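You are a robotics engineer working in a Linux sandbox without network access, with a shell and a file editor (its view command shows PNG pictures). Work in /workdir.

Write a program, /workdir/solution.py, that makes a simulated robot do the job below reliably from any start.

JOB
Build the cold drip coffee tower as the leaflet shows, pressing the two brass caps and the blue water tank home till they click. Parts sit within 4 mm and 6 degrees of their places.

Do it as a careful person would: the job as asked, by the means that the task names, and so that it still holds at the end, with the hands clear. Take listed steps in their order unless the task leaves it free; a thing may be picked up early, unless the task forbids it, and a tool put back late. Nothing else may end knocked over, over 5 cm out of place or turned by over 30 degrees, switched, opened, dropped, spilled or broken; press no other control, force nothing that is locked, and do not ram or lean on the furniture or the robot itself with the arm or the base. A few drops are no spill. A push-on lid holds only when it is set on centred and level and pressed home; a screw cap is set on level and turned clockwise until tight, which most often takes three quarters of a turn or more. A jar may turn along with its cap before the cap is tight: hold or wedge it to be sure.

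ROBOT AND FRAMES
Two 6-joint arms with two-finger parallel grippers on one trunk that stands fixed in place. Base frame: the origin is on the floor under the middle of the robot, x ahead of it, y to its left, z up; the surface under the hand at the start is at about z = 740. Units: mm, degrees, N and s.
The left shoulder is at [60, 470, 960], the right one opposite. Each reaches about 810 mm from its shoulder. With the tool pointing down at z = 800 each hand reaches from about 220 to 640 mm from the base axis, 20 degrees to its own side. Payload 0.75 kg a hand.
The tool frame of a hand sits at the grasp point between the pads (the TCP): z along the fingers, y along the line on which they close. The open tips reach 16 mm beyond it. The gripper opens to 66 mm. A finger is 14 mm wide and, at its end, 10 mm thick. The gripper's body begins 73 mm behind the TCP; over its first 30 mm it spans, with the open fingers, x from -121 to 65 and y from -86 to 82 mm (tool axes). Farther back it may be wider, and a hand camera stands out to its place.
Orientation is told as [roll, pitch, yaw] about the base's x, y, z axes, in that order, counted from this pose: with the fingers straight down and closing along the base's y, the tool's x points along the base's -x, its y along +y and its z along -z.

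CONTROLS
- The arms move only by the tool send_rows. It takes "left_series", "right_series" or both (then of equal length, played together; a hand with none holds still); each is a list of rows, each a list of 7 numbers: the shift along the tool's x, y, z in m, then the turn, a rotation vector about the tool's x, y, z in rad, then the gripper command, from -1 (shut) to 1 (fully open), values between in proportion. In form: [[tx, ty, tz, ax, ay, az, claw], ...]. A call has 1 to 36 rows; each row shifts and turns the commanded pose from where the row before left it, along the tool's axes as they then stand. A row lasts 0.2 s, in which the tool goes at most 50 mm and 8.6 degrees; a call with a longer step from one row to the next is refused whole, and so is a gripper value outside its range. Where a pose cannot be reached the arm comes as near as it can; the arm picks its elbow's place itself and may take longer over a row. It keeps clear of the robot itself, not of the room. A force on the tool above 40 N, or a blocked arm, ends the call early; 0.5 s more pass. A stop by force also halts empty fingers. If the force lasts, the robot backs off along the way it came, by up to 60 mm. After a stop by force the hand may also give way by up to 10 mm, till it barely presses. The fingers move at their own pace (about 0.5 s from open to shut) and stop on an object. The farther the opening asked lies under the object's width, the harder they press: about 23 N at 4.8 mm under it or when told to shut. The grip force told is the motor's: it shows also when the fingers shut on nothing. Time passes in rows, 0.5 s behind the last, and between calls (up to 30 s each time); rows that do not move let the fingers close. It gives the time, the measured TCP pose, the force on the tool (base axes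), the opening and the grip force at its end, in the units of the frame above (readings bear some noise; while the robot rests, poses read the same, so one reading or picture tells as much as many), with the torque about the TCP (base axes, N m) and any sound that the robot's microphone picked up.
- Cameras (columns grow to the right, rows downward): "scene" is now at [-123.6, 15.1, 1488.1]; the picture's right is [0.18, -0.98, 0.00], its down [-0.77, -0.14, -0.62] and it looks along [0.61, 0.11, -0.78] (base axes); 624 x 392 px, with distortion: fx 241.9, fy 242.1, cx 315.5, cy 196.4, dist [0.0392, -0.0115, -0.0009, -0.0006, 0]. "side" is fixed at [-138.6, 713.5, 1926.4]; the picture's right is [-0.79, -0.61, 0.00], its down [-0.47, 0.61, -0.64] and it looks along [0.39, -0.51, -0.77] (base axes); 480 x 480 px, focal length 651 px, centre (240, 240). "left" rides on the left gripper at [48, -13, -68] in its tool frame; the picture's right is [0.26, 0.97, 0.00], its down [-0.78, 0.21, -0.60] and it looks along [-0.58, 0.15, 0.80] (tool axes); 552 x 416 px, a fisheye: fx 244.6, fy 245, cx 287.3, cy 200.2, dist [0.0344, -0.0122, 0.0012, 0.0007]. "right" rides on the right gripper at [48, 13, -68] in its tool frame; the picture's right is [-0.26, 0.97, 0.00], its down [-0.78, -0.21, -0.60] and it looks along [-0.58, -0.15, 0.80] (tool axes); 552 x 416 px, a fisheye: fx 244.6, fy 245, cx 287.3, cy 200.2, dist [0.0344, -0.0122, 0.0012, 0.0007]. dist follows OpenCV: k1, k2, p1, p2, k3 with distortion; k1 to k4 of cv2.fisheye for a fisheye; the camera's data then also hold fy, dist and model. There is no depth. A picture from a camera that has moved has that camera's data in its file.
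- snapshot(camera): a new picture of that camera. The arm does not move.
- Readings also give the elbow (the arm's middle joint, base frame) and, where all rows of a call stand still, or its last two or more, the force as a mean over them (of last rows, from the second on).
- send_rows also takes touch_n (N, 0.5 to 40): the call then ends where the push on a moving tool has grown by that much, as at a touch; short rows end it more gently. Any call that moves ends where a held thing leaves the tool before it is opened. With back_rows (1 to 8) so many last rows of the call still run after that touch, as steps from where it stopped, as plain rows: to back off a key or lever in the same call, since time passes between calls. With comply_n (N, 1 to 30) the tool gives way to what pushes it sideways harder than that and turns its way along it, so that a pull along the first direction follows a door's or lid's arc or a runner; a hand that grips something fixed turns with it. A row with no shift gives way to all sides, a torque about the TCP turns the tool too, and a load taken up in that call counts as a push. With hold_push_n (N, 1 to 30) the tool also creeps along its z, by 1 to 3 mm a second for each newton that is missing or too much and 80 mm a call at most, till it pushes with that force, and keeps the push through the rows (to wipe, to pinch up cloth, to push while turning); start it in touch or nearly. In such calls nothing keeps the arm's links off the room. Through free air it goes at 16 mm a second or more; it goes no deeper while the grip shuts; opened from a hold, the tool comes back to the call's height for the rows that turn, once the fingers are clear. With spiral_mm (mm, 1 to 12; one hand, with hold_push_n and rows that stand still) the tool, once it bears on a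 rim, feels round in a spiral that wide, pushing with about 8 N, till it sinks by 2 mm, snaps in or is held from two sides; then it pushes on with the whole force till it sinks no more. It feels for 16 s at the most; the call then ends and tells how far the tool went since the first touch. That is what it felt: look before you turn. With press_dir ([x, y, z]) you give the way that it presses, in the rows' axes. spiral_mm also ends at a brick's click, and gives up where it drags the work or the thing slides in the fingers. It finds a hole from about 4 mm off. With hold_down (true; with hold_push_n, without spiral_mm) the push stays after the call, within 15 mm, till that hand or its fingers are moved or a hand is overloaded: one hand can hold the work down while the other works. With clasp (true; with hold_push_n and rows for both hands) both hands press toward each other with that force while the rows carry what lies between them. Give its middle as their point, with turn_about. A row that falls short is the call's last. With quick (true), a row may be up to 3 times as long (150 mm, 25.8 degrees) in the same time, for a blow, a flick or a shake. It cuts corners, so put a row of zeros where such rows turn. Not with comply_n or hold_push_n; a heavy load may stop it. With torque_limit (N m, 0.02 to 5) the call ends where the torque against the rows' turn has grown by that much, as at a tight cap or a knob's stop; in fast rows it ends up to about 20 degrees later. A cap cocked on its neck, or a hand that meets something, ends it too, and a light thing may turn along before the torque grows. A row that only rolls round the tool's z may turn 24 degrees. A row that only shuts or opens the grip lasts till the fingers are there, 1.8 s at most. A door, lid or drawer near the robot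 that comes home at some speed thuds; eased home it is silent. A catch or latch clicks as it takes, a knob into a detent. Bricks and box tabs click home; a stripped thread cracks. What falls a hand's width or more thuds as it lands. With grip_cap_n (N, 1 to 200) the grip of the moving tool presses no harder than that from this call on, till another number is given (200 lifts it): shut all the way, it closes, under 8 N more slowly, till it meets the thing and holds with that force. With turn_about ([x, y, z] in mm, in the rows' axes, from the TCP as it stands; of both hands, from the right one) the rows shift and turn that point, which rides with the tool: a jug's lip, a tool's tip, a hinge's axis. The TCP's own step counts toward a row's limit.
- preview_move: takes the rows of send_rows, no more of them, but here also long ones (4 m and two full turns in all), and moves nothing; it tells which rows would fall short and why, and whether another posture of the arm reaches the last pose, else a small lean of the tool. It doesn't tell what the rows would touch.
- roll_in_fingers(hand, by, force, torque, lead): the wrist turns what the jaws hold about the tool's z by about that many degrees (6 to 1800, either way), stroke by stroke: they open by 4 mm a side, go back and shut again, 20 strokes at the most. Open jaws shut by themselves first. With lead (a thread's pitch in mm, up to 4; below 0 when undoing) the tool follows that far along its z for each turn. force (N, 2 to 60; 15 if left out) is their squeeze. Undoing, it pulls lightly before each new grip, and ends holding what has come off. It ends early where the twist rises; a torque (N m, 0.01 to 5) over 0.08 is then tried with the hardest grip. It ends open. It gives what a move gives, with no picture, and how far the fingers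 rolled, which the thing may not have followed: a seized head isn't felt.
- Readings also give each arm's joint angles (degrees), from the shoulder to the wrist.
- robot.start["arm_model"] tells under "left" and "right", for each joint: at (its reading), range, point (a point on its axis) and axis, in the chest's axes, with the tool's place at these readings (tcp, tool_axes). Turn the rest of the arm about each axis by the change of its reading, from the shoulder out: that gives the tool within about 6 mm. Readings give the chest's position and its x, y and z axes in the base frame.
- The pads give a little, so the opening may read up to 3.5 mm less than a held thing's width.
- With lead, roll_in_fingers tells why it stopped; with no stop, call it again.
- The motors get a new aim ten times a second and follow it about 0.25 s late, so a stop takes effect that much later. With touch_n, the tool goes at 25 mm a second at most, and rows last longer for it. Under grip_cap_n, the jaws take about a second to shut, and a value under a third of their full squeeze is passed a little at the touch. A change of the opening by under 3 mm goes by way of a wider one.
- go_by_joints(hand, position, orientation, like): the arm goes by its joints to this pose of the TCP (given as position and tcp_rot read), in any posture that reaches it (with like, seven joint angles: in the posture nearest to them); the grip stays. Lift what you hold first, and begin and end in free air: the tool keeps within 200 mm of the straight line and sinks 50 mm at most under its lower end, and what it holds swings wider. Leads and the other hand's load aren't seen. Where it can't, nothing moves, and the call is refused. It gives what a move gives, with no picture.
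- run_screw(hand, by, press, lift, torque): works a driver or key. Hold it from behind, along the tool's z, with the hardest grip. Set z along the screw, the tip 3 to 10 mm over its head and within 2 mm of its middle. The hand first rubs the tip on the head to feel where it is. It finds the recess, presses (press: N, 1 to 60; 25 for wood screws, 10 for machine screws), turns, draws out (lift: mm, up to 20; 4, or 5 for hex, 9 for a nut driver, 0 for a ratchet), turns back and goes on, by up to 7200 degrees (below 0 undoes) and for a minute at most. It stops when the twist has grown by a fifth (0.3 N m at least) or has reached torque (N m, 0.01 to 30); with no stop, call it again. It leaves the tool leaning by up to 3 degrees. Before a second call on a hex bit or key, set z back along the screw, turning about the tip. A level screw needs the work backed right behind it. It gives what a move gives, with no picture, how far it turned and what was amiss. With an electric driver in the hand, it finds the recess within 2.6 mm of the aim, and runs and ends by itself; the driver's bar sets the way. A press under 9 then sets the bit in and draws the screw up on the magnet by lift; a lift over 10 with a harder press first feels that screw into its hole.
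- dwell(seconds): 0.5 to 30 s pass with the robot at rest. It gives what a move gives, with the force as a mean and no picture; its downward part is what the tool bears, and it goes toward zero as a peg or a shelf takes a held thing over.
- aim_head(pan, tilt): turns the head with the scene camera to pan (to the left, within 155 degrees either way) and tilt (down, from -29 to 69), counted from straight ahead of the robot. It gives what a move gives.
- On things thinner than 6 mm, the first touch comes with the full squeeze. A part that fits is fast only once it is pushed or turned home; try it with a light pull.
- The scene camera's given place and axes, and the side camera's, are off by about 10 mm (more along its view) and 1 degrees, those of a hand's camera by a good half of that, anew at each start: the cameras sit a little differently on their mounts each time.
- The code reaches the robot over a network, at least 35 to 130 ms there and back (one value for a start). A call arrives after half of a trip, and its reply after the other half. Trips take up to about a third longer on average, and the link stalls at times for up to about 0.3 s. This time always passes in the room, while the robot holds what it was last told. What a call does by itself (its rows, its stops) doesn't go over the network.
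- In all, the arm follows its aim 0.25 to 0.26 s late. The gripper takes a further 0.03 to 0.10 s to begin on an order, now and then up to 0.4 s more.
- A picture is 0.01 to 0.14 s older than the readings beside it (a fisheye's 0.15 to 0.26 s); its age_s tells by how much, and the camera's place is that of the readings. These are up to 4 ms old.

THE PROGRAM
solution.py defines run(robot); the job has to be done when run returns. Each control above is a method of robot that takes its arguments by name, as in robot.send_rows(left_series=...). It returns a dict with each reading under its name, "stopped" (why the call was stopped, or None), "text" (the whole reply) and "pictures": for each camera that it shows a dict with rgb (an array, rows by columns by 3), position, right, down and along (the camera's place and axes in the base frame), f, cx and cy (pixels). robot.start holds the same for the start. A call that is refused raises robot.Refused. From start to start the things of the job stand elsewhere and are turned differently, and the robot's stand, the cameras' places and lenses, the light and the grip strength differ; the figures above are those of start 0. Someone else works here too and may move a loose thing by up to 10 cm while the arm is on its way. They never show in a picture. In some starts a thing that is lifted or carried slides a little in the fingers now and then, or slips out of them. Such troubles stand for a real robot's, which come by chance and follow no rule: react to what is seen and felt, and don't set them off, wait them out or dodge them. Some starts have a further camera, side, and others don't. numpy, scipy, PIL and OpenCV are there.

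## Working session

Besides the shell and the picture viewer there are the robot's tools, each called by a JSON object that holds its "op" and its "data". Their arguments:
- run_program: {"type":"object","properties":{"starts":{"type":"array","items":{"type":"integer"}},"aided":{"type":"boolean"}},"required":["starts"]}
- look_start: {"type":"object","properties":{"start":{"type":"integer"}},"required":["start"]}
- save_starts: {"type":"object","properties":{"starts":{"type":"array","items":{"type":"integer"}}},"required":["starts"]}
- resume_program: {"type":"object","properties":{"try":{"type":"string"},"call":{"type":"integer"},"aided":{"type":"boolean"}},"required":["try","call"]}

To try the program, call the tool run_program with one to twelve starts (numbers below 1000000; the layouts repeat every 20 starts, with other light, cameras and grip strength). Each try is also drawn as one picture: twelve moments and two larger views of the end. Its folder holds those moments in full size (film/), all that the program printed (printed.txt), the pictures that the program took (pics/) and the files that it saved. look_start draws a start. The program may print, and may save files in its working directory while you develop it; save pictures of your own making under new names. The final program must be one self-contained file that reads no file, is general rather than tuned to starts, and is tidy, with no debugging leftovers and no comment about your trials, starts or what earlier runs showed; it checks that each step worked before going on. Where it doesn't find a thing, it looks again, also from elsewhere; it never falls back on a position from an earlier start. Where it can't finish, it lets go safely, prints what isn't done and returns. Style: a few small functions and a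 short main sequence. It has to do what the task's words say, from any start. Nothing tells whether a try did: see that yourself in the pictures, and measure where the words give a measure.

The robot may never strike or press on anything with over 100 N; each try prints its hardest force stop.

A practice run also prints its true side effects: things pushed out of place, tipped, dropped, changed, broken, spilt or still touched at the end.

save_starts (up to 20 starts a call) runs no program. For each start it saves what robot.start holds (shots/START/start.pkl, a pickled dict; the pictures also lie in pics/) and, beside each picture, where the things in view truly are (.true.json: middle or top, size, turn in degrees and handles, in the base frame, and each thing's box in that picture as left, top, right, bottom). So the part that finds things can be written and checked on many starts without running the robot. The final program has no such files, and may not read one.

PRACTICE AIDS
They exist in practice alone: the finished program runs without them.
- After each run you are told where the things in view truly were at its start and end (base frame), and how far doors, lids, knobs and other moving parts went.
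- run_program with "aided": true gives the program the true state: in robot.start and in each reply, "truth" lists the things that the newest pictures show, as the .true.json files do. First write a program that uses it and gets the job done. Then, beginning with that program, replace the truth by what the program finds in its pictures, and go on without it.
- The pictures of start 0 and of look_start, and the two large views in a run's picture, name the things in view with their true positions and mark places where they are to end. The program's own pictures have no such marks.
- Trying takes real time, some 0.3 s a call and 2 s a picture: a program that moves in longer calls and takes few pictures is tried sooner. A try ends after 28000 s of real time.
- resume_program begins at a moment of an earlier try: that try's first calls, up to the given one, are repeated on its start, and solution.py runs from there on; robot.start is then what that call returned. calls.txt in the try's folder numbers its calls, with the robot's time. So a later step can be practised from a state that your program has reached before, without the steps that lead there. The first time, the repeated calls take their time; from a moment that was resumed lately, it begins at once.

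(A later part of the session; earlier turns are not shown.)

```bash
cd /workdir && cat src/00_head.py src/05_belief.py src/08_shapes.py
```

```text
"""Builds the cold drip coffee tower with two camera-guided arms.

Lengths are in mm and angles in radians, unless a name says degrees. Poses are 4 x 4 matrices.
"""
from dataclasses import dataclass
from functools import cache
from itertools import product

import cv2
import numpy as np
from numpy.linalg import norm
from scipy.spatial import ConvexHull
from scipy.spatial.transform import Rotation

DEG = np.pi / 180
TABLE = 740.0
UP = np.array([0.0, 0.0, 1.0])
RANDOM = np.random.default_rng(0)


class Trouble(Exception):
    """A step did not work."""


# ---------------------------------------------------------------- poses

def turn(axis, angle):
    """Pose(s) turned about the x, y or z axis (0, 1, 2)."""
    i, j = (axis + 1) % 3, (axis + 2) % 3
    pose = np.tile(np.eye(4), np.shape(angle) + (1, 1))
    pose[..., i, i] = pose[..., j, j] = np.cos(angle)
    pose[..., j, i] = np.sin(angle)
    pose[..., i, j] = -np.sin(angle)
    return pose


def shift(x, y, z):
    """Shifted pose(s)."""
    offset = np.stack(np.broadcast_arrays(x, y, z), -1)
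    pose = np.tile(np.eye(4), offset.shape[:-1] + (1, 1))
    pose[..., :3, 3] = offset
    return pose


def twist(step):
    """The pose for a shift and a rotation vector."""
    pose = shift(*step[:3])
    pose[:3, :3] = cv2.Rodrigues(np.array(step[3:6], float))[0]
    return pose


def untwist(pose):
    return np.r_[pose[:3, 3], Rotation.from_matrix(pose[:3, :3]).as_rotvec()]


def adjoint(pose):
    """Carries a small twist from a pose's own axes to its parent's."""
    axes = pose[:3, :3]
    return np.block([[axes, np.cross(pose[:3, 3], axes.T).T], [np.zeros((3, 3)), axes]])


def inverse(pose):
    return np.linalg.inv(pose)


def apply(pose, points):
    return np.asarray(points, float) @ np.swapaxes(pose[..., :3, :3], -1, -2) + (
        pose[..., None, :3, 3] if pose.ndim > 2 else pose[:3, 3])


def wrap(angle, period=2 * np.pi):
    return (angle + period / 2) % period - period / 2


def yaw_of(pose):
    return np.arctan2(pose[1, 0], pose[0, 0])


def lean_of(pose):
    return np.arccos(np.clip(pose[2, 2], -1, 1))


def spread(mm, degrees):
    """Standard deviations of a twist, each given as one number or three."""
    return np.r_[np.broadcast_to(mm, 3), np.broadcast_to(degrees, 3) * DEG]


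TOOL_DOWN = turn(1, np.pi)


# ---------------------------------------------------------------- what is known, and how well

class Belief:
    """A Kalman filter over the errors of all poses and of the arms' calibration, six numbers for each."""

    def __init__(self, room=44):
        self.nudges, self.cov = [], np.zeros((6 * room, 6 * room))

    def add(self, nudge, deviations):
        """Takes on six numbers; nudge(step) corrects them."""
        slot = slice(6 * len(self.nudges), 6 * len(self.nudges) + 6)
        self.nudges.append(nudge)
        self.fade(slot, 0, np.diag(deviations))
        return slot

    def fade(self, slot, keep, doubt):
        """Keeps a share of what is known of these numbers, and adds fresh doubt (a covariance's root)."""
        self.cov[slot] *= keep
        self.cov[:, slot] *= keep
        self.cov[slot, slot] += doubt @ doubt.T

    def fuse(self, slopes, information, pull):
        """Takes in a measurement of slopes @ errors, in information form."""
        cross = self.cov @ slopes.T
        gain = cross @ inverse(np.eye(6) + information @ slopes @ cross)
        self.cov -= gain @ information @ cross.T
        self.cov = (self.cov + self.cov.T) / 2
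        for nudge, step in zip(self.nudges, (gain @ pull).reshape(-1, 6)):
            nudge(step)


class Node:
    """An uncertain pose, told from its parent's (or from the base frame)."""

    def __init__(self, belief, parent=None, local=np.eye(4), deviations=np.zeros(6)):
        self.belief, self.parent, self.local = belief, parent, local
        self.slot = belief.add(self.nudge, deviations)

    def nudge(self, step):
        self.local = self.local @ twist(step)

    def pose(self):
        return self.parent.pose() @ self.local if self.parent else self.local

    def slopes(self):
        """This pose's twist, in the base frame, for each of the belief's numbers."""
        slopes = self.parent.slopes() if self.parent else np.zeros((6, len(self.belief.cov)))
        slopes[:, self.slot] += adjoint(self.pose())
        return slopes

    def put(self, parent, pose):
        """Starts afresh at a pose in the base frame, riding on parent."""
        self.parent, self.local = parent, inverse(parent.pose()) @ pose if parent else pose
        self.belief.fade(self.slot, 0, np.zeros((6, 6)))

    def loosen(self, deviations, about=None):
        """Adds doubt, told in the axes of a pose (if none: in level axes at the thing's own place)."""
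        pose = self.pose()
        about = shift(*pose[:3, 3]) if about is None else about
        self.belief.fade(self.slot, 1, adjoint(inverse(pose) @ about) * deviations)
# ---------------------------------------------------------------- shapes

class Hull:
    """A convex solid, as the planes that bound it."""

    def __init__(self, corners):
        self.corners = np.array(corners, float)
        self.planes = np.unique(ConvexHull(self.corners).equations.round(5), axis=0).astype(np.float32)
        self.middle = (self.corners.min(0) + self.corners.max(0)) / 2
        self.radius = norm(self.corners - self.middle, axis=1).max()

    def heights(self, points):
        return np.float32(points) @ self.planes[:, :3].T + self.planes[:, 3]

    @cache
    def skin(self, step):
        """Points all over the surface, at most a step apart."""
        points = []
        for face in self.corners[ConvexHull(self.corners).simplices]:
            count = int(norm(face - np.roll(face, 1, 0), axis=1).max() / step * 2) + 1
            points += [np.array([i, j, count - i - j]) @ face / count for i in range(count + 1) for j in range(count + 1 - i)]
        points = np.vstack([self.corners, points])
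        return points[np.unique(np.round(points / step), axis=0, return_index=True)[1]]

    def hides(self, points, eye, grow):
        """Which points lie behind the solid, grown by so much."""
        near, far = self.heights(eye) - grow, self.heights(points) - grow
        share = near / np.where(near == far, 1e-9, near - far)
        enter = np.where(near > 0, np.where(far < 0, share, 2), 0).max(1)
        leave = np.where((far > 0) & (near <= 0), share, 1).min(1)
        return enter < leave


@dataclass
class Shape:
    """Solids, and the straight edges, rings (x, radius, z) and turned walls (x, r0, z0, r1, z1) that show."""
    hulls: tuple = ()
    edges: tuple = ()
    rings: tuple = ()
    walls: tuple = ()

    def __add__(self, other):
        return Shape(*(a + b for a, b in zip(vars(self).values(), vars(other).values())))

    def outline(self, eye, step):
        """Points along all lines that could show from eye, and the lines' directions there."""
        lines, points, ways = list(self.edges), [np.zeros((0, 3))], [np.zeros((0, 3))]
        for x, r0, z0, r1, z1 in self.walls:
            graze = (r0 + (r1 - r0) * (eye[2] - z0) / (z1 - z0)) / np.hypot(eye[0] - x, eye[1])
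            for side in (-1, 1) if abs(graze) < 1 else ():
                angle = np.arctan2(eye[1], eye[0] - x) + side * np.arccos(graze)
                lines.append([(x + r * np.cos(angle), r * np.sin(angle), z) for r, z in ((r0, z0), (r1, z1))])
        for start, end in np.array(lines, float).reshape(-1, 2, 3):
            count = int(norm(end - start) / step)
            points.append(start + np.outer((np.arange(count) + 0.5) / max(count, 1), end - start))
            ways.append(np.tile((end - start) / norm(end - start), (count, 1)))
        for x, radius, z in self.rings:
            angle = np.linspace(0, 2 * np.pi, max(4, int(2 * np.pi * radius / step)), endpoint=False)
            points.append(np.c_[x + radius * np.cos(angle), radius * np.sin(angle), z + 0 * angle])
            ways.append(np.c_[-np.sin(angle), np.cos(angle), 0 * angle])
        return np.vstack(points), np.vstack(ways)


def lathe(*profile, x=0):
    """A turned shape from its (radius, height) corners, bottom first."""
    walls = tuple((x, *a, *b) for a, b in zip(profile, profile[1:]) if b[1] > a[1])
    angles = np.arange(16) * np.pi / 8
    hulls = tuple(Hull([(x + r * np.cos(a), r * np.sin(a), z) for r, z in ((r0, z0), (r1, z1)) for a in angles])
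                  for _, r0, z0, r1, z1 in walls)
    return Shape(hulls, (), tuple((x, r, z) for r, z in profile), walls)


def rings(*circles, x=0):
    return Shape(rings=tuple((x, r, z) for r, z in circles))


def prism(bottom, top):
    """The solid between two outlines with as many corners each."""
    edges = [pair for face in (bottom, top) for pair in zip(face, face[1:] + face[:1])] + list(zip(bottom, top))
    return Shape((Hull(bottom + top),), tuple(edges))


def block(xs, ys, zs):
    corners = [(xs[0], ys[0]), (xs[1], ys[0]), (xs[1], ys[1]), (xs[0], ys[1])]
    return prism(*([(x, y, z) for x, y in corners] for z in zs))


def slab(length, width, low, high):
    return block((-length / 2, length / 2), (-width / 2, width / 2), (low, high))
```

```bash
cd /workdir && cat src/10_arm.py src/15_kinds.py
```

```text
# ---------------------------------------------------------------- arms

UPPER_ARM, UPPER_BEND, FOREARM, HAND = np.hypot(300, 60), np.arctan2(60, 300), 300.0, 199.75
LOWEST = np.array([-170, -98, 22, -172, 4, -172]) * DEG
HIGHEST = np.array([170, 70, 172, 172, 122, 172]) * DEG
OPEN = 66.0
BACKLASH = np.array([0.17, 0.12, 0.17, 0.0, 0.10, 0.18]) * DEG
FRICTION = np.array([0.17, 1.15, 0.35, 0.25, 0.3, 0.25]) * DEG
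DROOP = np.array([0.0, 0.28, 0.13, 0.3, 0.3, 0.0]) * DEG  # of the motors, for each 100 mm of lever
RUN_UP = np.array([0.5, 0.6, 0.7, 1.0, 1.0, 1.0]) * DEG
STIFFNESS = np.array([60, 110, 150, 10, 37, 10])  # N m for a radian
WANDER = spread(1.5, 0.25)  # what the calibration leaves unexplained


class Arm:
    """One arm: its geometry, where it truly is, and moves that allow for its joints' friction and play."""

    def __init__(self, robot, name, belief):
        self.robot, self.name, self.belief = robot, name, belief
        side = 1 if name == "right" else -1
        self.signs = np.array([side, 1, 1, side, 1, side])
        self.shoulder = np.add(robot.start["chest position"], robot.start["arm_model"][name]["point"][1])
        self.offset = np.zeros(6)       # true joint angles less their readings
        self.sag = np.zeros(6)          # how the links bend, for each 100 mm of lever
        self.ways = np.ones(6)          # which way each joint moved last
        self.trim = np.zeros((2, 6))    # learnt part of the command's lead, going down and going up
        self.offset_slot = belief.add(self.offset.__iadd__, np.full(6, 2.5 * DEG))
        self.sag_slot = belief.add(self.sag.__iadd__, np.array([0, 0.15, 0.15, 0.2, 0.2, 0]) * DEG)
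        self.hand = Node(belief, self, deviations=WANDER)
        self.grip, self.read, self.heard = OPEN, np.zeros(6), ""
        self.take(robot.start)
        self.command = self.read.copy()
        view = robot.start["pictures"][name]
        camera = shift(*view["position"])
        camera[:3, :3] = Rotation.from_matrix(np.c_[view["right"], view["down"], view["along"]]).as_matrix()
        self.camera = Node(belief, self.hand, inverse(self.tool(self.read)) @ camera, spread(4, 0.7))

    def frames(self, q):
        """Poses of the shoulder, elbow, wrist and tool for joint angles (..., 6)."""
        q = np.moveaxis(np.asarray(q), -1, 0)
        shoulder = shift(*self.shoulder) @ turn(2, q[0]) @ turn(1, q[1])
        elbow = shoulder @ shift(60, 0, 300) @ turn(1, q[2] - np.pi / 2)
        wrist = elbow @ shift(FOREARM, 0, 0) @ turn(0, q[3]) @ turn(1, q[4])
        return shoulder, elbow, wrist, wrist @ turn(0, q[5]) @ shift(HAND, 0, 0) @ turn(1, np.pi / 2)

    def tool(self, q):
        return self.frames(q)[3]

    def jacobian(self, q):
        """Tool motion, in the tool's own axes, for each joint."""
        step = inverse(self.tool(q)) @ self.tool(q + 1e-5 * np.eye(6))
        return np.c_[step[:, :3, 3], step[:, 2, 1], step[:, 0, 2], step[:, 1, 0]].T / 1e-5

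    def solve(self, hand):
        """True joint angles for hand pose(s), elbow up and wrist bent down; NaN where out of reach."""
        tool = hand @ inverse(self.hand.local)
        to = tool[..., :3, 3] - HAND * tool[..., :3, 2] - self.shoulder
        span = norm(to, axis=-1)
        with np.errstate(invalid="ignore"):
            bend = np.arccos((span ** 2 - UPPER_ARM ** 2 - FOREARM ** 2) / (2 * UPPER_ARM * FOREARM))
        lean = np.arccos(to[..., 2] / span) - np.arctan2(FOREARM * np.sin(bend), UPPER_ARM + FOREARM * np.cos(bend))
        waist = np.arctan2(to[..., 1], to[..., 0])
        w = turn(1, np.pi / 2 - lean - bend) @ turn(2, -waist) @ tool @ turn(1, -np.pi / 2)
        roll, spin = np.arctan2(w[..., 1, 0], -w[..., 2, 0]), np.arctan2(w[..., 0, 1], w[..., 0, 2])
        pitch = np.arccos(np.clip(w[..., 0, 0], -1, 1))
        q = np.stack([waist, lean - UPPER_BEND, bend + UPPER_BEND, roll, pitch, spin], -1)
        return np.where(((q - self.offset > LOWEST) & (q - self.offset < HIGHEST)).all(-1, keepdims=True), q, np.nan)

    def levers(self, q):
        """The lever of the hand's weight about each joint, in units of 100 mm."""
        heights = (self.tool(q + 1e-5 * np.eye(7, 6)) @ [0, 0, -110, 1])[:, 2]
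        return (heights[:6] - heights[6]) / 1e-3

    def bend(self, q):
        """True joint angles less their readings, play aside."""
        return self.offset - self.sag * self.levers(q)

    @property
    def q(self):
        return self.read + self.bend(self.read) - self.ways * BACKLASH

    def pose(self):
        return self.tool(self.q)

    def body(self):
        """The shapes of the hand and the forearm, with their poses."""
        return [(fingers(self.opening) + PALM, self.hand.pose()), (TUBE, self.frames(self.q)[1] @ turn(1, np.pi / 2))]

    def slopes(self):
        slopes = np.zeros((6, len(self.belief.cov)))
        slopes[:, self.offset_slot] = adjoint(self.pose()) @ self.jacobian(self.q)
        slopes[:, self.sag_slot] = -slopes[:, self.offset_slot] * self.levers(self.read)
        return slopes

    def take(self, reply):
        """Takes in the readings of a reply."""
        name = self.name
        q = np.radians(reply[name + "_joint angles"])[[0, 1, 3, 4, 5, 6]] * self.signs
        told = shift(*reply[name + "_position"])
        told[:3, :3] = Rotation.from_euler("xyz", reply[name + "_tcp_rot"], degrees=True).as_matrix()
        weight = np.array([1 / 200] * 3 + [1] * 3)
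        jacobian, miss = self.jacobian(q) * weight[:, None], untwist(inverse(self.tool(q)) @ told @ TOOL_DOWN) * weight
        q = q + np.linalg.solve(jacobian.T @ jacobian + np.eye(6), jacobian.T @ miss)
        moved = norm(q - self.read) / DEG
        keep = np.exp(-(moved / 60) ** 2 - min(moved, 3) / 150)
        self.hand.local = twist(keep * untwist(self.hand.local))
        self.belief.fade(self.hand.slot, keep, np.diag(np.sqrt(1 - keep ** 2) * WANDER))
        self.read, self.opening, self.force = q, reply[name + "_opening"], np.array(reply[name + "_force"])

    def reading(self, q, ways):
        """What the joints read when they have come to these true angles, moving those ways."""
        return q - self.bend(q - self.offset) + ways * BACKLASH

    def aim(self, q, ways):
        """The command that brings the joints to these true angles, moving those ways."""
        read = self.reading(q, ways)
        return read + DROOP * self.levers(read) + ways * FRICTION + (1 - ways) / 2 * self.trim[0] + (1 + ways) / 2 * self.trim[1]

    def anchor(self):
        """Gives the motors a known aim close to where they stand."""
        self.command = np.clip(self.read + DROOP * self.levers(self.read), LOWEST, HIGHEST)
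        pose, like = self.tool(self.command), np.degrees(self.command * self.signs)
        self.take(self.robot.go_by_joints(
            hand=self.name, position=pose[:3, 3].tolist(), like=np.insert(like, 2, 0).tolist(),
            orientation=Rotation.from_matrix((pose @ TOOL_DOWN)[:3, :3]).as_euler("xyz", degrees=True).tolist()))

    def send(self, commands, **options):
        """Plays commanded joint angles as rows; tells whether all of them ran."""
        rows, self.heard = [], ""
        for command in commands:
            poses = self.tool(np.linspace(self.command, command, 11))
            steps = np.array([untwist(step) for step in inverse(poses[:-1]) @ poses[1:]])
            count = int(max(norm(steps[:, :3], axis=1).max() / 4.2, norm(steps[:, 3:], axis=1).max() / (0.75 * DEG))) + 1
            poses = self.tool(np.linspace(self.command, command, count + 1))
            rows += [[*(untwist(inverse(a) @ b) * [1e-3, 1e-3, 1e-3, 1, 1, 1]), 2 * self.grip / OPEN - 1]
                     for a, b in zip(poses, poses[1:])]
            self.command = command
        for first in range(0, len(rows), 36):
            reply = self.robot.send_rows(**{self.name + "_series": rows[first:first + 36]}, **options)
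            self.heard += reply["text"]
            self.take(reply)
            if reply["stopped"] or "out of reach" in reply["text"]:
                self.anchor()
                return False
        return True

    def follow(self, path):
        """Moves through true joint angles, one a row, leading each joint by its friction."""
        here, commands = self.q, []
        for q in path:
            moving = np.abs(q - here) > 0.04 * DEG
            ways = np.where(moving, np.sign(q - here), self.ways)
            if (ways != self.ways)[1:3].any():
                commands.append(self.aim(here, 0.9 * ways + 0.1 * self.ways))
            here, self.ways = np.where(moving, q, here), ways
            commands.append(self.aim(here, ways))
        return self.send(commands)

    def line(self, goal, step):
        """Joint angles along the straight line from the hand to a pose."""
        start = self.hand.pose()
        whole = untwist(inverse(start) @ goal)
        count = int(max(norm(whole[:3]), 100 * norm(whole[3:])) / step) + 1
        path = self.solve(np.array([start @ twist(whole * (k + 1) / count) for k in range(count)]))
        if np.isnan(path).any():
            raise Trouble("the way is out of reach")
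        return path

    def poise(self, pose, onward, path=()):
        """Comes to a pose with every joint already moving the way that it must go on."""
        q, further = self.solve(pose), self.solve(onward)
        if np.isnan(q + further).any():
            raise Trouble("the place is out of reach")
        ways = np.where(np.abs(further - q) > 0.15 * DEG, np.sign(further - q), self.ways)
        back = q - ways * RUN_UP
        if self.follow([*path, back, back, (back + q) / 2, q, q]):
            miss = np.clip(self.reading(q, ways) - self.read, -DEG / 2, DEG / 2)
            self.trim[(ways > 0).astype(int), np.arange(6)] += 0.5 * miss

    def relax(self):
        """Takes the push off whatever the hand touches."""
        self.send([self.read + DROOP * self.levers(self.read)])

    def set_grip(self, opening, **options):
        self.grip = np.clip(opening, 0, OPEN)
        self.send([self.command], **options)

    def lean_on(self, force, rows=4):
        """Commands that raise the push at the hand, by a force in the base frame, without moving it aside."""
        torques = self.jacobian(self.q)[:3].T @ self.pose()[:3, :3].T @ force / 1000
        return list(np.linspace(self.command, self.command + torques / STIFFNESS, rows + 1)[1:])
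# ---------------------------------------------------------------- the things on the table

def fingers(opening):
    """Both fingers, in the tool's axes."""
    shape = Shape()
    for side in (1, -1):
        tip, waist, knuckle, root = (
            [(x, side * (opening / 2 + y), z) for x, y in ((far, inner), (near, inner), (near, outer), (far, outer))]
            for far, near, inner, outer, z in ((-3, 7, 0, 1.6, 16), (-14, 13.4, 3.15, 15.9, -16),
                                               (-20, 24, 4.5, 23, -33), (-33, 24, 6, 30, -72)))
        edges = ((tip[0], tip[1]), *list(zip(tip, waist))[:3])
        shape += Shape((Hull(tip + waist), Hull(waist + knuckle + root)), edges)
    return shape


PALM = (block((-25, 25), (-86, 86), (-107, -73)) + block((25, 66), (-35, 35), (-102, -66))
        + block((-125, -25), (-30, 30), (-140, -95)) + lathe((38, -235), (38, -107)))
TUBE = lathe((38, 0), (38, 330))


def hand_skin():
    """Points on the hand, and by how much of the opening each moves along y."""
    finger = [[(x, y, z) for x in xs for y in ys] for xs, ys, z in (
        ((-6, 8), (0, 8), 16), ((-14, 14), (2, 16), -16), ((-20, 24), (4, 23), -33), ((-33, 24), (6, 30), -72))]
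    finger = np.vstack([Hull(low + high).skin(step) for low, high, step in zip(finger, finger[1:], (6, 9, 11))])
    body = np.vstack([hull.skin(14) for hull in PALM.hulls])
    return np.vstack([finger, finger * [1, -1, 1], body]), np.repeat([0.5, -0.5, 0], [len(finger), len(finger), len(body)])


HAND_SKIN, HAND_SPREAD = hand_skin()
FOREARM_SKIN = apply(turn(1, np.pi / 2), TUBE.hulls[0].skin(30))


@dataclass(eq=False)
class Kind:
    """A kind of thing, and how it is handled."""
    name: str
    shape: Shape
    width: float = 0        # between the fingers
    pinch: float = 0        # height of the grip
    depth: float = 8        # how far the fingertips pass that height
    entry: float = 0        # how deep it goes into its place
    tilts: tuple = (0, 70)  # of the hand from the thing's axis, in degrees
    round: bool = True
    clear: bool = False

    @property
    def height(self):
        return max(hull.corners[:, 2].max() for hull in self.shape.hulls)


def shelf(hole):
    return slab(180, 56, 0, 9) + rings((5.5, 9), x=72) + rings((5.5, 9), x=-72) + rings((hole, 9))


def marks(radius, *heights):
    return rings(*((radius + 0.1, z + side) for z in heights for side in (-0.5, 0.5)))


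PIN = ((4.4, 20), (4.4, 37.7))
BASE = Kind("base", slab(200, 110, 4, 8.5) + slab(194.6, 104.6, 8.5, 20) + lathe(*PIN, x=72) + lathe(*PIN, x=-72)
            + lathe((34, 20), (34, 26.6)) + rings((30.1, 26.6)), round=False)
BEAKER = Kind("beaker", lathe((28, 0), (28, 70)) + rings((25.7, 70)) + marks(28, 23.3, 46.6), 56, 52, 10, 7, clear=True)
DARK_POST = Kind("dark post", lathe((10.4, 0), (10.4, 92), (4.6, 92), (4.6, 117), (3.3, 119)), 21, 70, 12, 18, (0, 85))
PALE_POST = Kind("pale post", lathe((10.4, 0), (10.4, 80), (4.6, 80), (4.6, 89), (3.45, 89), (3.45, 98.5), (2.1, 100)),
                 21, 60, 12, 18, (0, 85))
DARK_SHELF = Kind("dark shelf", shelf(18.5), 56, 4.5, 9, 27, round=False)
PALE_SHELF = Kind("pale shelf", shelf(10.5), 56, 4.5, 9, 20, round=False)
FUNNEL = Kind("funnel", lathe((15.8, 0), (17.7, 2.6), (17.7, 18), (26, 18), (26, 60)) + rings((22.6, 60)),
              52, 45, 10, 18, clear=True)
FILTER = Kind("filter", lathe((21.5, 0), (21.5, 2.5), (2.9, 2.5), (2.9, 15), (5.9, 15), (5.9, 26.4), (4.8, 28)),
              12, 24, 4, 28, (0, 30))
DISH = Kind("dish", lathe((20.7, 0), (21.8, 2), (21.8, 7), (27.5, 7), (27.5, 17)), 55, 13, 6, 7)
CAP = Kind("cap", lathe((11, 0), (11, 12), (9.6, 16.3), (4.8, 20)), 22, 9, 5, 11)
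NOZZLE = Kind("nozzle", lathe((1.8, 0), (1.8, 8.5), (9.4, 8.5), (9.4, 18.5), (17.6, 18.5), (17.6, 34)) + rings((11.2, 34)),
              36, 28, 6, 10)
TANK = Kind("tank", lathe((9, 0), (9, 11.5), (24.5, 11.5), (29, 19), (29, 72)) + rings((26.4, 72)) + marks(29, 36.8, 56.3),
            58, 50, 10, 12, clear=True)
LID = Kind("lid", lathe((22.7, 0), (22.7, 7.8), (29, 7.8), (29, 12.8), (8.4, 12.8), (8.4, 24.2), (7.2, 26)), 17.5, 21, 5, 8)
LEAFLET = Kind("leaflet", prism([(x, y, 0) for x, y in ((-214, 0), (214, 0), (214, 190), (-214, 190))],
                                [(x, y, 260) for x, y in ((-214, 143), (214, 143), (214, 150), (-214, 150))]), round=False)

PARTS = [BASE, DARK_SHELF, PALE_SHELF, DARK_POST, DARK_POST, PALE_POST, PALE_POST, DISH, LID, NOZZLE, FILTER, CAP, CAP, FUNNEL, TANK, BEAKER]
```

```bash
cd /workdir && cat src/20_picture.py src/25_find.py src/40_bench.py
```

```text
# ---------------------------------------------------------------- pictures

class Picture:
    """A hand camera's fisheye picture, with its edges."""

    def __init__(self, data):
        self.focal, self.centre = np.array([data["f"], data["fy"]]), np.array([data["cx"], data["cy"]])
        self.lens = np.r_[data["dist"][::-1], 1]
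        self.rgb = cv2.GaussianBlur(data["rgb"].astype(np.float32), (0, 0), 0.7)
        tones = self.rgb @ np.float32([[0.33, 0.8, -0.4], [0.34, 0, 0.8], [0.33, -0.8, -0.4]])
        self.light = cv2.GaussianBlur(tones[..., 0], (0, 0), 2) + 25
        self.across, self.down = (cv2.Sobel(tones, -1, *order) / 8 for order in ((1, 0), (0, 1)))
        doubled = ((self.across + 1j * self.down) ** 2).sum(2)
        self.grain = (doubled / (np.abs(doubled) + (0.02 * self.light) ** 2)).astype(np.complex64)
        self.blurred = {0: self.grain}

    def project(self, points):
        """Pixels for points in the camera's axes."""
        off_axis = np.hypot(points[..., 0], points[..., 1]) + 1e-9
        angle = np.minimum(np.arctan2(off_axis, points[..., 2]), 1.3)
        return points[..., :2] * (angle * np.polyval(self.lens, angle ** 2) / off_axis)[..., None] * self.focal + self.centre

    def shows(self, pixels):
        corner = np.array(self.light.shape[::-1])
        return (norm(pixels - self.centre, axis=-1) < 265) & ((pixels > 4) & (pixels < corner - 5)).all(-1)

    def lines(self, points, ways):
        """Pixels for points on lines, and the lines' normals there."""
        pixels = self.project(points)
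        along = self.project(points + 0.1 * ways) - pixels
        return pixels, along[..., ::-1] * [-1, 1] / (norm(along, axis=-1, keepdims=True) + 1e-12)

    def support(self, pixels, normals, blur=0):
        """From -1 to 1: whether an edge with such a normal passes each pixel."""
        if blur not in self.blurred:
            self.blurred[blur] = cv2.GaussianBlur(self.grain.real, (0, 0), blur) + 1j * cv2.GaussianBlur(self.grain.imag, (0, 0), blur)
        return (pick(self.blurred[blur], pixels) * (normals[..., 0] - 1j * normals[..., 1]) ** 2).real

    def nearest_edges(self, pixels, normals, reach):
        """How far along each normal the best edge lies, and how clear it is (0 to 1)."""
        offsets = np.arange(-reach - 1, reach + 1.1, 0.5)
        normal, rays = normals[:, None], pixels[:, None] + offsets[:, None] * normals[:, None]
        steep = norm(sum(sample(self.across, rays + k * normal[..., ::-1] * [1, -1]) * normal[..., :1]
                         + sample(self.down, rays + k * normal[..., ::-1] * [1, -1]) * normal[..., 1:]
                         for k in (-1, 0, 1)), axis=-1) / 3 / pick(self.light, pixels)[:, None]
        before, at, after = steep[:, :-2], steep[:, 1:-1], steep[:, 2:]
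        peaks = at * ((at > before) & (at >= after))
        best = np.arange(len(pixels)), np.argmax(peaks / (peaks + 0.05) * np.exp(-0.8 * (offsets[1:-1] / reach) ** 2), 1)
        between = (before - after)[best] / np.minimum((before - 2 * at + after)[best], -1e-9)
        return offsets[best[1] + 1] + np.clip(between, -1, 1) / 4, peaks[best] ** 2 / (peaks[best] ** 2 + 0.015 ** 2)


def pick(image, pixels):
    height, width = image.shape[:2]
    return image[np.clip(pixels[..., 1] + 0.5, 0, height - 1).astype(int), np.clip(pixels[..., 0] + 0.5, 0, width - 1).astype(int)]


def sample(image, pixels):
    return cv2.remap(image, np.float32(pixels), None, cv2.INTER_LINEAR, borderMode=cv2.BORDER_REPLICATE)


def hidden(points, eye, shape, grow):
    """Which points the shape hides from eye, all in its own axes."""
    covered, rays = np.zeros(len(points), bool), points - eye
    rays = rays / norm(rays, axis=1, keepdims=True)
    for hull in shape.hulls:
        to = hull.middle - eye
        near = (to @ to - np.maximum(rays @ to, 0) ** 2 < (hull.radius + 3) ** 2) & ~covered
        if near.any():
            covered[near] = hull.hides(points[near], eye, grow)
    return covered


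def visible_outline(picture, shape, pose, screens, spacing=3):
    """The shape's outline, less what it and the screens hide. Poses are told from the camera."""
    eye = inverse(pose)[:3, 3]
    scale = np.mean([norm(hull.middle - eye) for hull in shape.hulls]) / picture.focal[0]
    points, ways = shape.outline(eye, spacing * scale)
    keep = picture.shows(picture.project(apply(pose, points))) & ~hidden(points, eye, shape, -0.2)
    for screen, place in screens:
        back = inverse(place)
        keep[keep] = ~hidden(apply(back @ pose, points[keep]), back[:3, 3], screen, 1.0)
    return points[keep], ways[keep]


def pixel_slopes(picture, pose, points):
    """How the points' pixels move with a twist of the pose: (points, 2, 6)."""
    steps = spread(0.01, 0.01)
    moved = apply(np.array([pose @ twist(step) for step in np.diag(steps)]), points)
    return np.moveaxis(picture.project(moved) - picture.project(apply(pose, points)), 0, -1) / steps


@dataclass
class Fit:
    """A shape's pose as fitted in a picture, how much of its outline bears it out, and what that tells."""
    pose: np.ndarray
    support: float = 0.0
    count: int = 0
    information: np.ndarray = None
    pull: np.ndarray = None

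    @property
    def good(self):
        return self.support > 0.35 and self.count > 20


def roughly_align(picture, shape, pose, cov, screens, reach):
    """Tries many poses within cov, up to some pixels away, and returns the one best borne out by edges."""
    while True:
        points, ways = visible_outline(picture, shape, pose, screens)
        if len(points) < 8:
            return pose
        some = RANDOM.permutation(len(points))[:160]
        points, ways = points[some], ways[some]
        pixels, normals = picture.lines(apply(pose, points), ways @ pose[:3, :3].T)
        slopes = pixel_slopes(picture, pose, points)
        leash = np.einsum("nik,nil->kl", slopes, slopes) / len(points) / reach ** 2
        near = cov @ inverse(np.eye(6) + leash @ cov)
        sizes, axes = np.linalg.eigh((near + near.T) / 2)
        root = axes * np.sqrt(np.maximum(sizes, 0))
        swings = np.sqrt(np.maximum(np.linalg.eigvalsh(root.T @ leash @ root), 0)) * reach
        if swings.max() < 0.6:
            return pose
        blur = int(np.clip(round(swings.max() / 4), 0, 4))
        draws = RANDOM.normal(size=(int(min(np.prod(1 + 2.5 * swings / (1 + blur)) * 8, 5000)), 6)) * 1.3
        draws[0] = 0
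        moves = np.float32(draws @ root.T @ slopes.reshape(-1, 6).T).reshape(len(draws), -1, 2)
        scores = picture.support(np.float32(pixels) + moves, np.float32(normals), blur).mean(1)
        best = np.argmax(scores * np.exp(-0.01 * (draws ** 2).sum(1)))
        pose, reach = pose @ twist(root @ draws[best]), min(reach, swings.max()) / 2.5


def outline_bias(pose, points):
    """Covariance of the error that blur and an inexact shape leave in a fitted pose, however many points are used."""
    middle = points.mean(0)
    ray, size = middle - inverse(pose)[:3, 3], norm(points - middle, axis=1).mean()
    blur = 0.1 + 0.001 * norm(ray)
    root = np.c_[adjoint(shift(*middle)) * spread(blur, 3 * blur / size / DEG), np.r_[ray * 2 * blur / size, 0, 0, 0]]
    return root @ root.T


def track(picture, shape, expected, cov, screens, guess=None, reach=12):
    """Fits a shape's outline to the picture's edges, near a pose that is expected with covariance cov."""
    pose = roughly_align(picture, shape, expected if guess is None else guess, cov, screens, reach)
    for band in (3, 2.5, 2, 1.5):
        points, ways = visible_outline(picture, shape, pose, screens)
        if len(points) < 12:
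            return Fit(pose)
        pixels, normals = picture.lines(apply(pose, points), ways @ pose[:3, :3].T)
        offsets, clarity = picture.nearest_edges(pixels, normals, band)
        slopes = np.einsum("nik,ni->nk", pixel_slopes(picture, pose, points), normals)
        step = untwist(inverse(expected) @ pose)
        offsets = offsets + slopes @ step
        variance = 0.4 ** 2 + (0.25 * picture.focal[0] / norm(apply(pose, points), axis=1)) ** 2
        for _ in range(4):
            weights = clarity / (1 + ((offsets - slopes @ step) / (0.4 * band)) ** 2)
            trust = weights / variance / (1 + weights.sum() / 30)
            information, pull = slopes.T @ (trust[:, None] * slopes), slopes.T @ (trust * offsets)
            step = cov @ np.linalg.solve(np.eye(6) + information @ cov, pull)
        pose = expected @ twist(step)
    pixels, normals = picture.lines(apply(pose, points), ways @ pose[:3, :3].T)
    discount = inverse(np.eye(6) + information @ outline_bias(pose, points))
    return Fit(pose, picture.support(pixels, normals).mean(), len(points), discount @ information, discount @ pull)


# ---------------------------------------------------------------- finding things

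SPOTS = np.array(list(product(range(230, 770, 4), range(-680, 600, 4), [TABLE])))


class View:
    """A picture from a known place: its colours told against the table's, and which pixels are not yet spoken for."""

    def __init__(self, picture, camera, screens):
        self.picture, self.camera, self.back, self.screens = picture, camera, inverse(camera), []
        self.free = np.uint8(picture.shows(np.indices(picture.light.shape)[::-1].transpose(1, 2, 0)))
        for shape, pose in screens:
            self.cover(shape, pose)
        red, green, blue = np.moveaxis(np.log(picture.rgb + 6), -1, 0)
        self.tints = np.dstack([red - green, blue - green, green])
        pixels, free = self.project(SPOTS[np.abs(SPOTS[:, :2] - [500, -50]).max(1) < 450])
        seen = pick(self.tints, pixels[free]) if free.any() else self.tints.reshape(-1, 3)
        usual = np.median(seen, 0)
        self.tints -= np.median(seen[np.argsort(norm((seen - usual) * [5, 5, 1], axis=1))[:len(seen) // 2 + 1]], 0)

    def cover(self, shape, pose):
        self.screens.append((shape, self.back @ pose))
        for hull in shape.hulls:
            points = apply(self.back @ pose, hull.skin(20))
            points = points[points[:, 2] > 0.2 * norm(points, axis=1)]
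            if len(points):
                cv2.fillConvexPoly(self.free, cv2.convexHull(np.int32(self.picture.project(points).round())), 0)

    def project(self, points):
        """Pixels for points in the base frame, and whether they are free and near enough to tell."""
        points = apply(self.back, points)
        pixels = self.picture.project(points)
        return pixels, (pick(self.free, pixels) > 0) & (norm(points, axis=-1) < 480)
# ---------------------------------------------------------------- the robot and what it knows

class Thing(Node):
    def __init__(self, belief, kind, pose):
        super().__init__(belief, None, pose)
        self.kind, self.placed = kind, False


class Bench:
    def __init__(self, robot):
        self.robot, self.belief, self.things = robot, Belief(), []
        self.arms = [Arm(robot, name, self.belief) for name in ("left", "right")]
        for arm in self.arms:
            self.measure(arm, Picture(robot.start["pictures"][arm.name]), arm.hand, fingers(arm.opening), [], 20)
            arm.anchor()

    def other(self, arm):
        return self.arms[arm is self.arms[0]]

    def obstacles(self, *without):
        return [(thing.kind.shape, thing.pose()) for thing in self.things if thing not in without]

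    def measure(self, arm, picture, node, shape, screens, reach):
        """Looks for a shape where it is expected, and corrects the belief if it is there."""
        pose = node.pose()
        slopes = adjoint(inverse(pose)) @ (node.slopes() - arm.camera.slopes())
        fit = track(picture, shape, inverse(arm.camera.pose()) @ pose, slopes @ self.belief.cov @ slopes.T, screens, reach=reach)
        if fit.good:
            self.belief.fuse(slopes, fit.information, fit.pull)
        return fit

    def screens(self, arm, *without):
        """What may hide a thing from the arm's camera."""
        return self.other(arm).body() + self.obstacles(*without, *(thing for thing in self.things if thing.kind.clear))

    def look(self, arm, reach=15):
        """Takes a picture and measures all things near the camera. Returns the fit of each."""
        picture, fits = Picture(self.robot.snapshot(camera=arm.name)["pictures"][arm.name]), {}
        for thing in self.things:
            back = inverse(arm.camera.pose())
            to = (back @ thing.pose())[:3, 3]
            if norm(to) < 450 and to[2] > 0 and thing.kind is not LEAFLET:
                screens = [(shape, back @ pose) for shape, pose in [(fingers(arm.opening), arm.hand.pose())] + self.screens(arm, thing)]
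                fits[thing] = self.measure(arm, picture, thing, thing.kind.shape, screens, reach)
        return fits

    def travel(self, arm, pose, onward=None):
        held = [thing for thing in self.things if thing.parent is arm.hand]
        load = np.vstack([np.zeros((0, 3))] + [apply(t.local, hull.skin(10)) for t in held for hull in t.kind.shape.hulls])
        path = plan_route(arm, pose, load, self.obstacles(*held) + self.other(arm).body())
        if onward is None:
            arm.follow(path)
        else:
            arm.poise(pose, onward, path[:-1])

    def park(self, arm):
        home = shift(*arm.shoulder) @ shift(260, 0, 90) @ TOOL_DOWN
        if norm((home - arm.hand.pose())[:3, 3]) > 40:
            self.travel(arm, home)

    def watch(self, arm, thing, pose, busy=()):
        """Brings the arm's camera to where it would see the thing at a pose, clear of the busy shapes."""
        points = apply(pose, np.vstack([hull.skin(15) for hull in thing.kind.shape.hulls]))
        arm.grip, other = OPEN, self.other(arm)
        self.travel(arm, plan_view(arm, points, self.obstacles() + other.body() + list(busy), self.screens(arm, thing),
                                   other.camera.pose()[:3, 3] if busy else None))
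```

```bash
cd /workdir && cat src/30_plan.py src/50_job.py
```

```text
# ---------------------------------------------------------------- planning

def gaps(points, obstacles):
    """How far each set of points (sets, points, 3) stays from the table, the robot's platform and the obstacles."""
    gap = np.minimum(points[..., 2] - TABLE, np.maximum(points[..., 0] - 172, points[..., 2] - 840))
    gap = np.minimum(gap, np.maximum(np.hypot(points[..., 0] - 60, np.abs(points[..., 1]) - 470) - 90, points[..., 2] - 1020))
    gap = np.minimum(gap, 890 - points[..., 0]).min(1)
    low, high = points.min(1) - 40, points.max(1) + 40
    for shape, pose in obstacles:
        corners = apply(pose, np.vstack([hull.corners for hull in shape.hulls]))
        near = np.flatnonzero(((low < corners.max(0)) & (high > corners.min(0))).all(1) & (gap > -5))
        sets, which = np.nonzero(((points[near] > corners.min(0) - 40) & (points[near] < corners.max(0) + 40)).all(-1))
        own = apply(inverse(pose), points[near[sets], which])
        for hull in shape.hulls:
            np.minimum.at(gap, near[sets], hull.heights(own).max(1))
    return np.minimum(gap, 40)


def hand_points(opening):
    return HAND_SKIN + np.outer(HAND_SPREAD * opening, [0, 1, 0])


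def room_for(kind):
    """The opening that passes round a thing."""
    return min(kind.width + (8 if kind is FILTER else 22), OPEN)


def strain(q):
    """How awkward joint angles are: outstretched, near a limit or the wrist's singular point, or twisted."""
    spare = np.minimum((q - LOWEST) / DEG - [4, 4, 3, 4, 3, 4], (HIGHEST - q) / DEG - [4, 0.8, 4, 4, 4, 4])
    near = np.maximum(1 - spare / [16, 10, 24, 16, 16, 16], 0)
    cost = 5 * (near ** 2).sum(-1) + (q[..., 3] / (90 * DEG)) ** 2 + (q[..., 5] / (150 * DEG)) ** 2
    return np.where((spare > 0).all(-1), cost, np.inf)


def grips(kind):
    """The ways to hold a kind, as hand poses in its own axes, and a cost for each."""
    tilts = np.arange(-kind.tilts[1], kind.tilts[1] + 1, 3 if kind.round else 7)
    leans = [0] if kind.round else [-24, -16, -8, 0, 8, 16, 24]
    tilts, leans = np.array(list(product(tilts, leans))).T
    depths = kind.depth + kind.width / 2 * np.abs(np.sin(leans * DEG))
    poses = shift(0, 0, kind.pinch) @ turn(0, leans * DEG) @ turn(1, -tilts * DEG) @ TOOL_DOWN @ shift(-2, 0, depths - 16)
    return poses, ((tilts - 15) / 40) ** 2 + (leans / 10) ** 2


def spins(kind):
    return turn(2, np.arange(0, 360, 10 if kind.round else 180) * DEG)


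def raised(kind, hand):
    """The hand lifted till its open fingers are clear of the thing, or the held thing is clear of its place."""
    return shift(0, 0, max(min(kind.height - kind.pinch, 20) + kind.depth, kind.entry) + 18) @ hand


def visit_costs(arm, kind, hands, obstacles):
    """What it costs to take or leave a thing with the hand at each pose: infinite where it can't be done."""
    stations = np.stack([hands, raised(kind, hands)], -3)
    q = arm.solve(stations)
    costs = strain(q - arm.offset).mean(-1) + (np.ptp(q[..., 3], axis=-1) / (20 * DEG)) ** 2
    costs = np.where(np.isnan(costs), np.inf, costs)
    able = np.isfinite(costs)
    if able.any():
        points = np.float32(apply(stations[able].reshape(-1, 4, 4), hand_points(room_for(kind))))
        tips = HAND_SKIN[:, 2] > -20
        gap = np.minimum(gaps(points[:, tips], obstacles) + 4, gaps(points[:, ~tips], obstacles)).reshape(-1, 2).min(1)
        costs[able] += np.where(gap > 4, (np.maximum(20 - gap, 0) / 7) ** 2, np.inf)
    return costs


@dataclass
class Carry:
    """A way to take a thing somewhere: the arm, its hand's pose in the thing's axes, and the thing's goal."""
    cost: float
    arm: Arm = None
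    grip: np.ndarray = None
    goal: np.ndarray = None


def carry_costs(arm, kind, pose, obstacles):
    """The least cost of each grip at a pose of the thing, and the turn about its axis that gives it."""
    hands = pose @ spins(kind) @ grips(kind)[0][:, None]
    costs = visit_costs(arm, kind, hands, obstacles)
    if lean_of(pose) > 20 * DEG:
        costs += (hands[..., 2, 1] / 0.1) ** 2
    return costs.min(1), spins(kind)[costs.argmin(1)]


def plan_carry(arms, kind, start, goal, obstacles):
    """The cheapest way for one of the arms to carry a thing from start to goal."""
    best, (poses, costs) = Carry(np.inf), grips(kind)
    for arm in arms:
        taking, spin = carry_costs(arm, kind, start, obstacles)
        if np.isfinite(taking).any():
            total = costs + taking + carry_costs(arm, kind, goal, obstacles)[0]
            if total.min() < best.cost:
                best = Carry(total.min(), arm, (spin @ poses)[total.argmin()], goal)
    return best


def plan_relay(arms, kind, start, goal, obstacles):
    """The first of two carries that take a thing to its goal by way of a free spot on the table."""
    spots = np.array(list(product(range(290, 600, 15), range(-300, 301, 15), [TABLE + 15])), float)
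    ring = [(r * np.cos(a), r * np.sin(a), 0) for r in (15, 35, 55) for a in np.arange(12) * np.pi / 6]
    free = np.array([gaps((spots[:, None] + ring) + [0, 0, 100], [(shape, shift(0, 0, 100) @ pose) for shape, pose in obstacles])])[0]
    far = np.max([norm(spots[:, :2] - arm.shoulder[:2], axis=1) for arm in arms], 0)
    merit, best = np.where(free > 0, np.minimum(free, 25) * 3 - far, -np.inf), Carry(np.inf)
    for _ in range(5):
        spot = spots[merit.argmax()]
        if not np.isfinite(merit.max()):
            break
        merit[norm(spots - spot, axis=1) < 70] = -np.inf
        pose = shift(spot[0], spot[1], TABLE)
        first = plan_carry(arms, kind, start, pose, obstacles)
        first.cost += plan_carry(arms, kind, pose, goal, obstacles).cost if first.arm else 0
        best = min(best, first, key=lambda carry: carry.cost)
    return best


def plan_view(arm, points, obstacles, screens, other_eye=None):
    """A pose of the hand from which its camera sees the points well, and from another side than other_eye."""
    middle = points.mean(0)
    turns, dips, spans = np.array(list(product(np.arange(-180, 180, 12) * DEG, np.radians([8, 20, 35, 50, 65]), (130, 160, 200, 250, 320, 400)))).T
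    hands = (shift(*middle) @ turn(2, turns) @ turn(1, dips) @ shift(-spans, 0, 0) @ turn(1, -68 * DEG) @ TOOL_DOWN
             @ shift(*-arm.camera.local[:3, 3]))
    costs = strain(arm.solve(hands) - arm.offset) + spans / 60 + (dips / (30 * DEG)) ** 2
    if other_eye is not None:
        costs += 6 * np.cos(turns - np.arctan2(*(middle - other_eye)[1::-1])) ** 2
    able = np.flatnonzero(np.isfinite(costs))
    gap = gaps(body_points(arm, arm.solve(hands[able]), np.zeros((0, 3))), obstacles)
    costs[able] += np.where(gap > 18, (40 - gap) / 5, np.inf)
    for k in np.flatnonzero(np.isfinite(costs)):
        eye = (hands[k] @ arm.camera.local)[:3, 3]
        costs[k] += 12 * np.any([hidden(apply(inverse(pose), points), apply(inverse(pose), eye), shape, 0)
                                 for shape, pose in screens], 0).mean()
    if not np.isfinite(costs.min()):
        raise Trouble("there is no place to look from")
    return hands[costs.argmin()]


def body_points(arm, path, load):
    """Points on the hand, its load and the forearm, for each set of joint angles."""
    _, elbow, _, tool = arm.frames(path)
    return np.float32(np.concatenate([apply(tool, np.vstack([hand_points(arm.grip), load])), apply(elbow, FOREARM_SKIN)], 1))


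def paced(arm, stops, step):
    """Joint angles through the stops, so that the hand goes about a step at a time, and gently at the ends."""
    fine = np.vstack([np.linspace(a, b, 20) for a, b in zip(stops, stops[1:])])
    lengths = np.maximum(norm(np.diff(arm.tool(fine)[:, :3, 3], axis=0), axis=1), 280 * np.abs(np.diff(fine, axis=0)).max(1))
    along = np.r_[0, np.cumsum(lengths)]
    share = np.linspace(0, 1, int(1.3 * along[-1] / step) + 3)[1:]
    share -= 0.45 * np.sin(2 * np.pi * share) / (2 * np.pi)
    return np.array([np.interp(share * along[-1], along, angles) for angles in fine.T]).T


def plan_route(arm, goal, load, obstacles):
    """Joint angles that bring the hand and its load to a pose, well clear of everything."""
    ends = np.array([arm.hand.pose(), goal])
    first, last = arm.q, arm.solve(goal)
    if np.isnan(last).any():
        raise Trouble("the place is out of reach")
    least = min(gaps(body_points(arm, np.array([first, last]), load), obstacles).min() - 3, 10)
    best = (np.inf, None)
    for attempt in range(200):
        inward = (arm.shoulder - ends[:, :3, 3]) * [1, 1, 0]
        moves = (RANDOM.uniform(0, 1, (2, 1)) * UP + RANDOM.uniform(-0.1, 0.7, (2, 1)) * inward / norm(inward, axis=1, keepdims=True)
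                 + RANDOM.normal(0, 0.1, (2, 3))) * min(30 * attempt, 250)
        stops = np.array([first, *arm.solve(shift(*moves.T) @ ends), last]) if attempt else np.array([first, last])
        stops = stops[~np.isnan(stops).any(1)]
        path = paced(arm, stops, 20)
        gap = gaps(body_points(arm, path, load), obstacles)
        crowding = np.sum((np.maximum(35 - gap, 0) / 10) ** 2)
        if gap.min() > least and len(path) / 3 + crowding < best[0]:
            best = (len(path) / 3 + crowding, stops)
        if best[1] is not None and (attempt > 25 or gap.min() > 35):
            return paced(arm, best[1], 32)
    raise Trouble("there is no clear way")
# ---------------------------------------------------------------- taking and leaving things

def miss_of(arm, pose):
    """How far the hand is from a pose: mm across the fingers, mm along them, degrees."""
    miss = untwist(inverse(arm.hand.pose()) @ pose)
    return norm(miss[:2]), abs(miss[2]), norm(miss[3:]) / DEG


def slacken(thing, amount):
    """Allows for a held thing having slid between the fingertips."""
    thing.loosen(amount * spread((0.4, 0.15, 0.4), (0.15, 0.4, 0.15)), thing.parent.pose() @ shift(2, 0, 16 - thing.kind.depth))


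def take(bench, thing, carry):
    arm, kind = carry.arm, thing.kind
    arm.grip = room_for(kind)
    grasp = thing.pose() @ carry.grip
    bench.travel(arm, backed_off(kind, grasp), grasp)
    for _ in range(4):
        thing.loosen(spread((1.5, 1.5, 0.2), (0.1, 0.1, 0 if kind.round else 0.5)))
        if not bench.look(arm)[thing].good:
            raise Trouble("it is not where it was")
        grasp = thing.pose() @ carry.grip
        across, _, degrees = miss_of(arm, backed_off(kind, grasp))
        if across < 1.0 and degrees < 1.0:
            break
        arm.poise(backed_off(kind, grasp), grasp)
    arm.follow(arm.line(grasp, 6))
    bench.look(arm)
    arm.set_grip(0)
    thing.put(arm.hand, thing.pose())
    thing.local = shift(0, -apply(thing.local, [0, 0, kind.pinch])[1], 0) @ thing.local
    slacken(thing, 3)
    if abs(arm.opening + 1 - kind.width) > 3:
        raise Trouble("the fingers did not get hold of it")
    arm.follow(arm.line(lifted(kind, arm.hand.pose()), 6))
    bench.look(arm)


class Setting:
    """Sets a held thing into a site: a function that gives its pose as now believed."""

    def __init__(self, bench, thing, site, obstacles):
        self.bench, self.thing, self.kind, self.site = bench, thing, thing.kind, site
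        self.arm = next(arm for arm in bench.arms if thing.parent is arm.hand)
        costs = visit_costs(self.arm, self.kind, site() @ spins(self.kind) @ inverse(thing.local), obstacles)
        if not np.isfinite(costs.min()):
            raise Trouble("the hand has no room there")
        self.spin = spins(self.kind)[costs.argmin()]

    def hand(self, height, aside=(0, 0)):
        return shift(*aside, height) @ self.site() @ self.spin @ inverse(self.thing.local)

    def off(self):
        """The thing's pose, told from the site."""
        return inverse(self.site() @ self.spin) @ self.thing.pose()

    def sight(self, slack=1):
        slacken(self.thing, slack)
        for arm in (self.arm, self.bench.other(self.arm)):
            self.bench.look(arm)

    def misfit(self):
        """By how much the thing would miss the mouth of its place, if it went straight down."""
        reach = 0 if self.kind.round else 72
        ends = np.array([[reach, 0, 0], [-reach, 0, 0]])
        return norm((apply(self.off(), ends) - ends)[:, :2], axis=1).max() + max(lean_of(self.off()) / DEG - 1, 0)

    def line_up(self):
        hover = self.kind.entry + 5
        for _ in range(4):
            for _ in range(3):
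                self.arm.poise(self.hand(hover), self.hand(0))
                if self.misfit() < 0.7:
                    break
            self.sight()
            if self.misfit() < 0.9:
                return

    def lower(self, height):
        self.arm.follow(self.arm.line(shift(0, 0, height - self.off()[2, 3]) @ self.arm.hand.pose(), 2.5))

    def enter(self):
        """Tries the thing gently in the mouth of its place; tells whether it went in."""
        self.line_up()
        self.lower(self.kind.entry - 8)
        self.sight()
        return self.off()[2, 3] < self.kind.entry - 3.5

    def press(self):
        for _ in range(8):
            self.arm.send(self.arm.lean_on(-4 * UP))
            self.sight(2)
            if "click" in self.arm.heard:
                return

    def run(self, support):
        bench, arm, thing, kind = self.bench, self.arm, self.thing, self.kind
        bench.travel(arm, self.hand(kind.entry + 16), self.hand(0))
        bench.watch(bench.other(arm), thing, self.site(), [(PALM, self.hand(0)), (PALM, backed_off(kind, self.hand(0)))])
        self.sight(2)
        for attempt in range(5):
            if self.enter():
                break
            self.lower(kind.entry + 10)
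        else:
            raise Trouble("it does not go in")
        self.lower(-3)
        self.sight(2)
        if kind in (CAP, TANK) and support:
            self.press()
        arm.relax()
        arm.set_grip(room_for(kind))
        thing.put(support, thing.pose())
        thing.loosen(spread((1, 1, 2), (1, 1, 0 if kind.round else 0.5)))
        arm.follow(arm.line(backed_off(kind, arm.hand.pose()), 6))
        bench.look(bench.other(arm))
        bench.look(arm)
        thing.put(support, self.site() @ self.spin)
        thing.loosen(spread((0.6, 0.6, 1), (0.3, 0.3, 0 if kind.round else 0.3)))
        bench.look(bench.other(arm))


def fit_part(bench, kind, site):
    loose = [thing for thing in bench.things if thing.kind is kind and not thing.placed]

    def around(thing):
        return bench.obstacles(thing, *[other for other in bench.things if kind is FILTER and other.kind is FUNNEL])

    while True:
        carry, thing = min(((plan_carry(bench.arms, kind, thing.pose(), site(), around(thing)), thing) for thing in loose),
                           key=lambda pair: pair[0].cost)
        direct = carry.cost < 12
        if not direct:
            carry = plan_relay(bench.arms, kind, thing.pose(), site(), around(thing))
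        if not carry.arm:
            raise Trouble("no arm can carry it")
        bench.park(bench.other(carry.arm))
        take(bench, thing, carry)
        Setting(bench, thing, site if direct else lambda: carry.goal, around(thing)).run(bench.base if direct else None)
        if direct:
            thing.placed = True
            return thing
        loose = [thing]


def on(support, rise, along=0):
    """The level site that lies so far up and along a support."""
    return lambda: shift(*apply(support.pose(), [along, 0, rise]))


def across(posts, rise):
    """The level site that spans two posts."""
    def site():
        one, other = (apply(post.pose(), [0, 0, rise]) for post in posts)
        return shift(*(one + other) / 2) @ turn(2, np.arctan2(*(other - one)[1::-1]))
    return site


def build(bench):
    base = bench.base = next(thing for thing in bench.things if thing.kind is BASE)
    fit_part(bench, BEAKER, on(base, 20))
    dark_posts = [fit_part(bench, DARK_POST, on(base, 20, along)) for along in (72, -72)]
    dark_shelf = fit_part(bench, DARK_SHELF, across(dark_posts, 92))
    funnel = fit_part(bench, FUNNEL, on(dark_shelf, -9))
    fit_part(bench, FILTER, on(funnel, 22))
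    fit_part(bench, DISH, on(funnel, 53))
    pale_posts = [fit_part(bench, PALE_POST, on(post, 101)) for post in dark_posts]
    pale_shelf = fit_part(bench, PALE_SHELF, across(pale_posts, 80))
    for post in pale_posts:
        fit_part(bench, CAP, on(post, 89))
    nozzle = fit_part(bench, NOZZLE, on(pale_shelf, -9.5))
    tank = fit_part(bench, TANK, on(nozzle, 22.5))
    fit_part(bench, LID, on(tank, 64.2))
```

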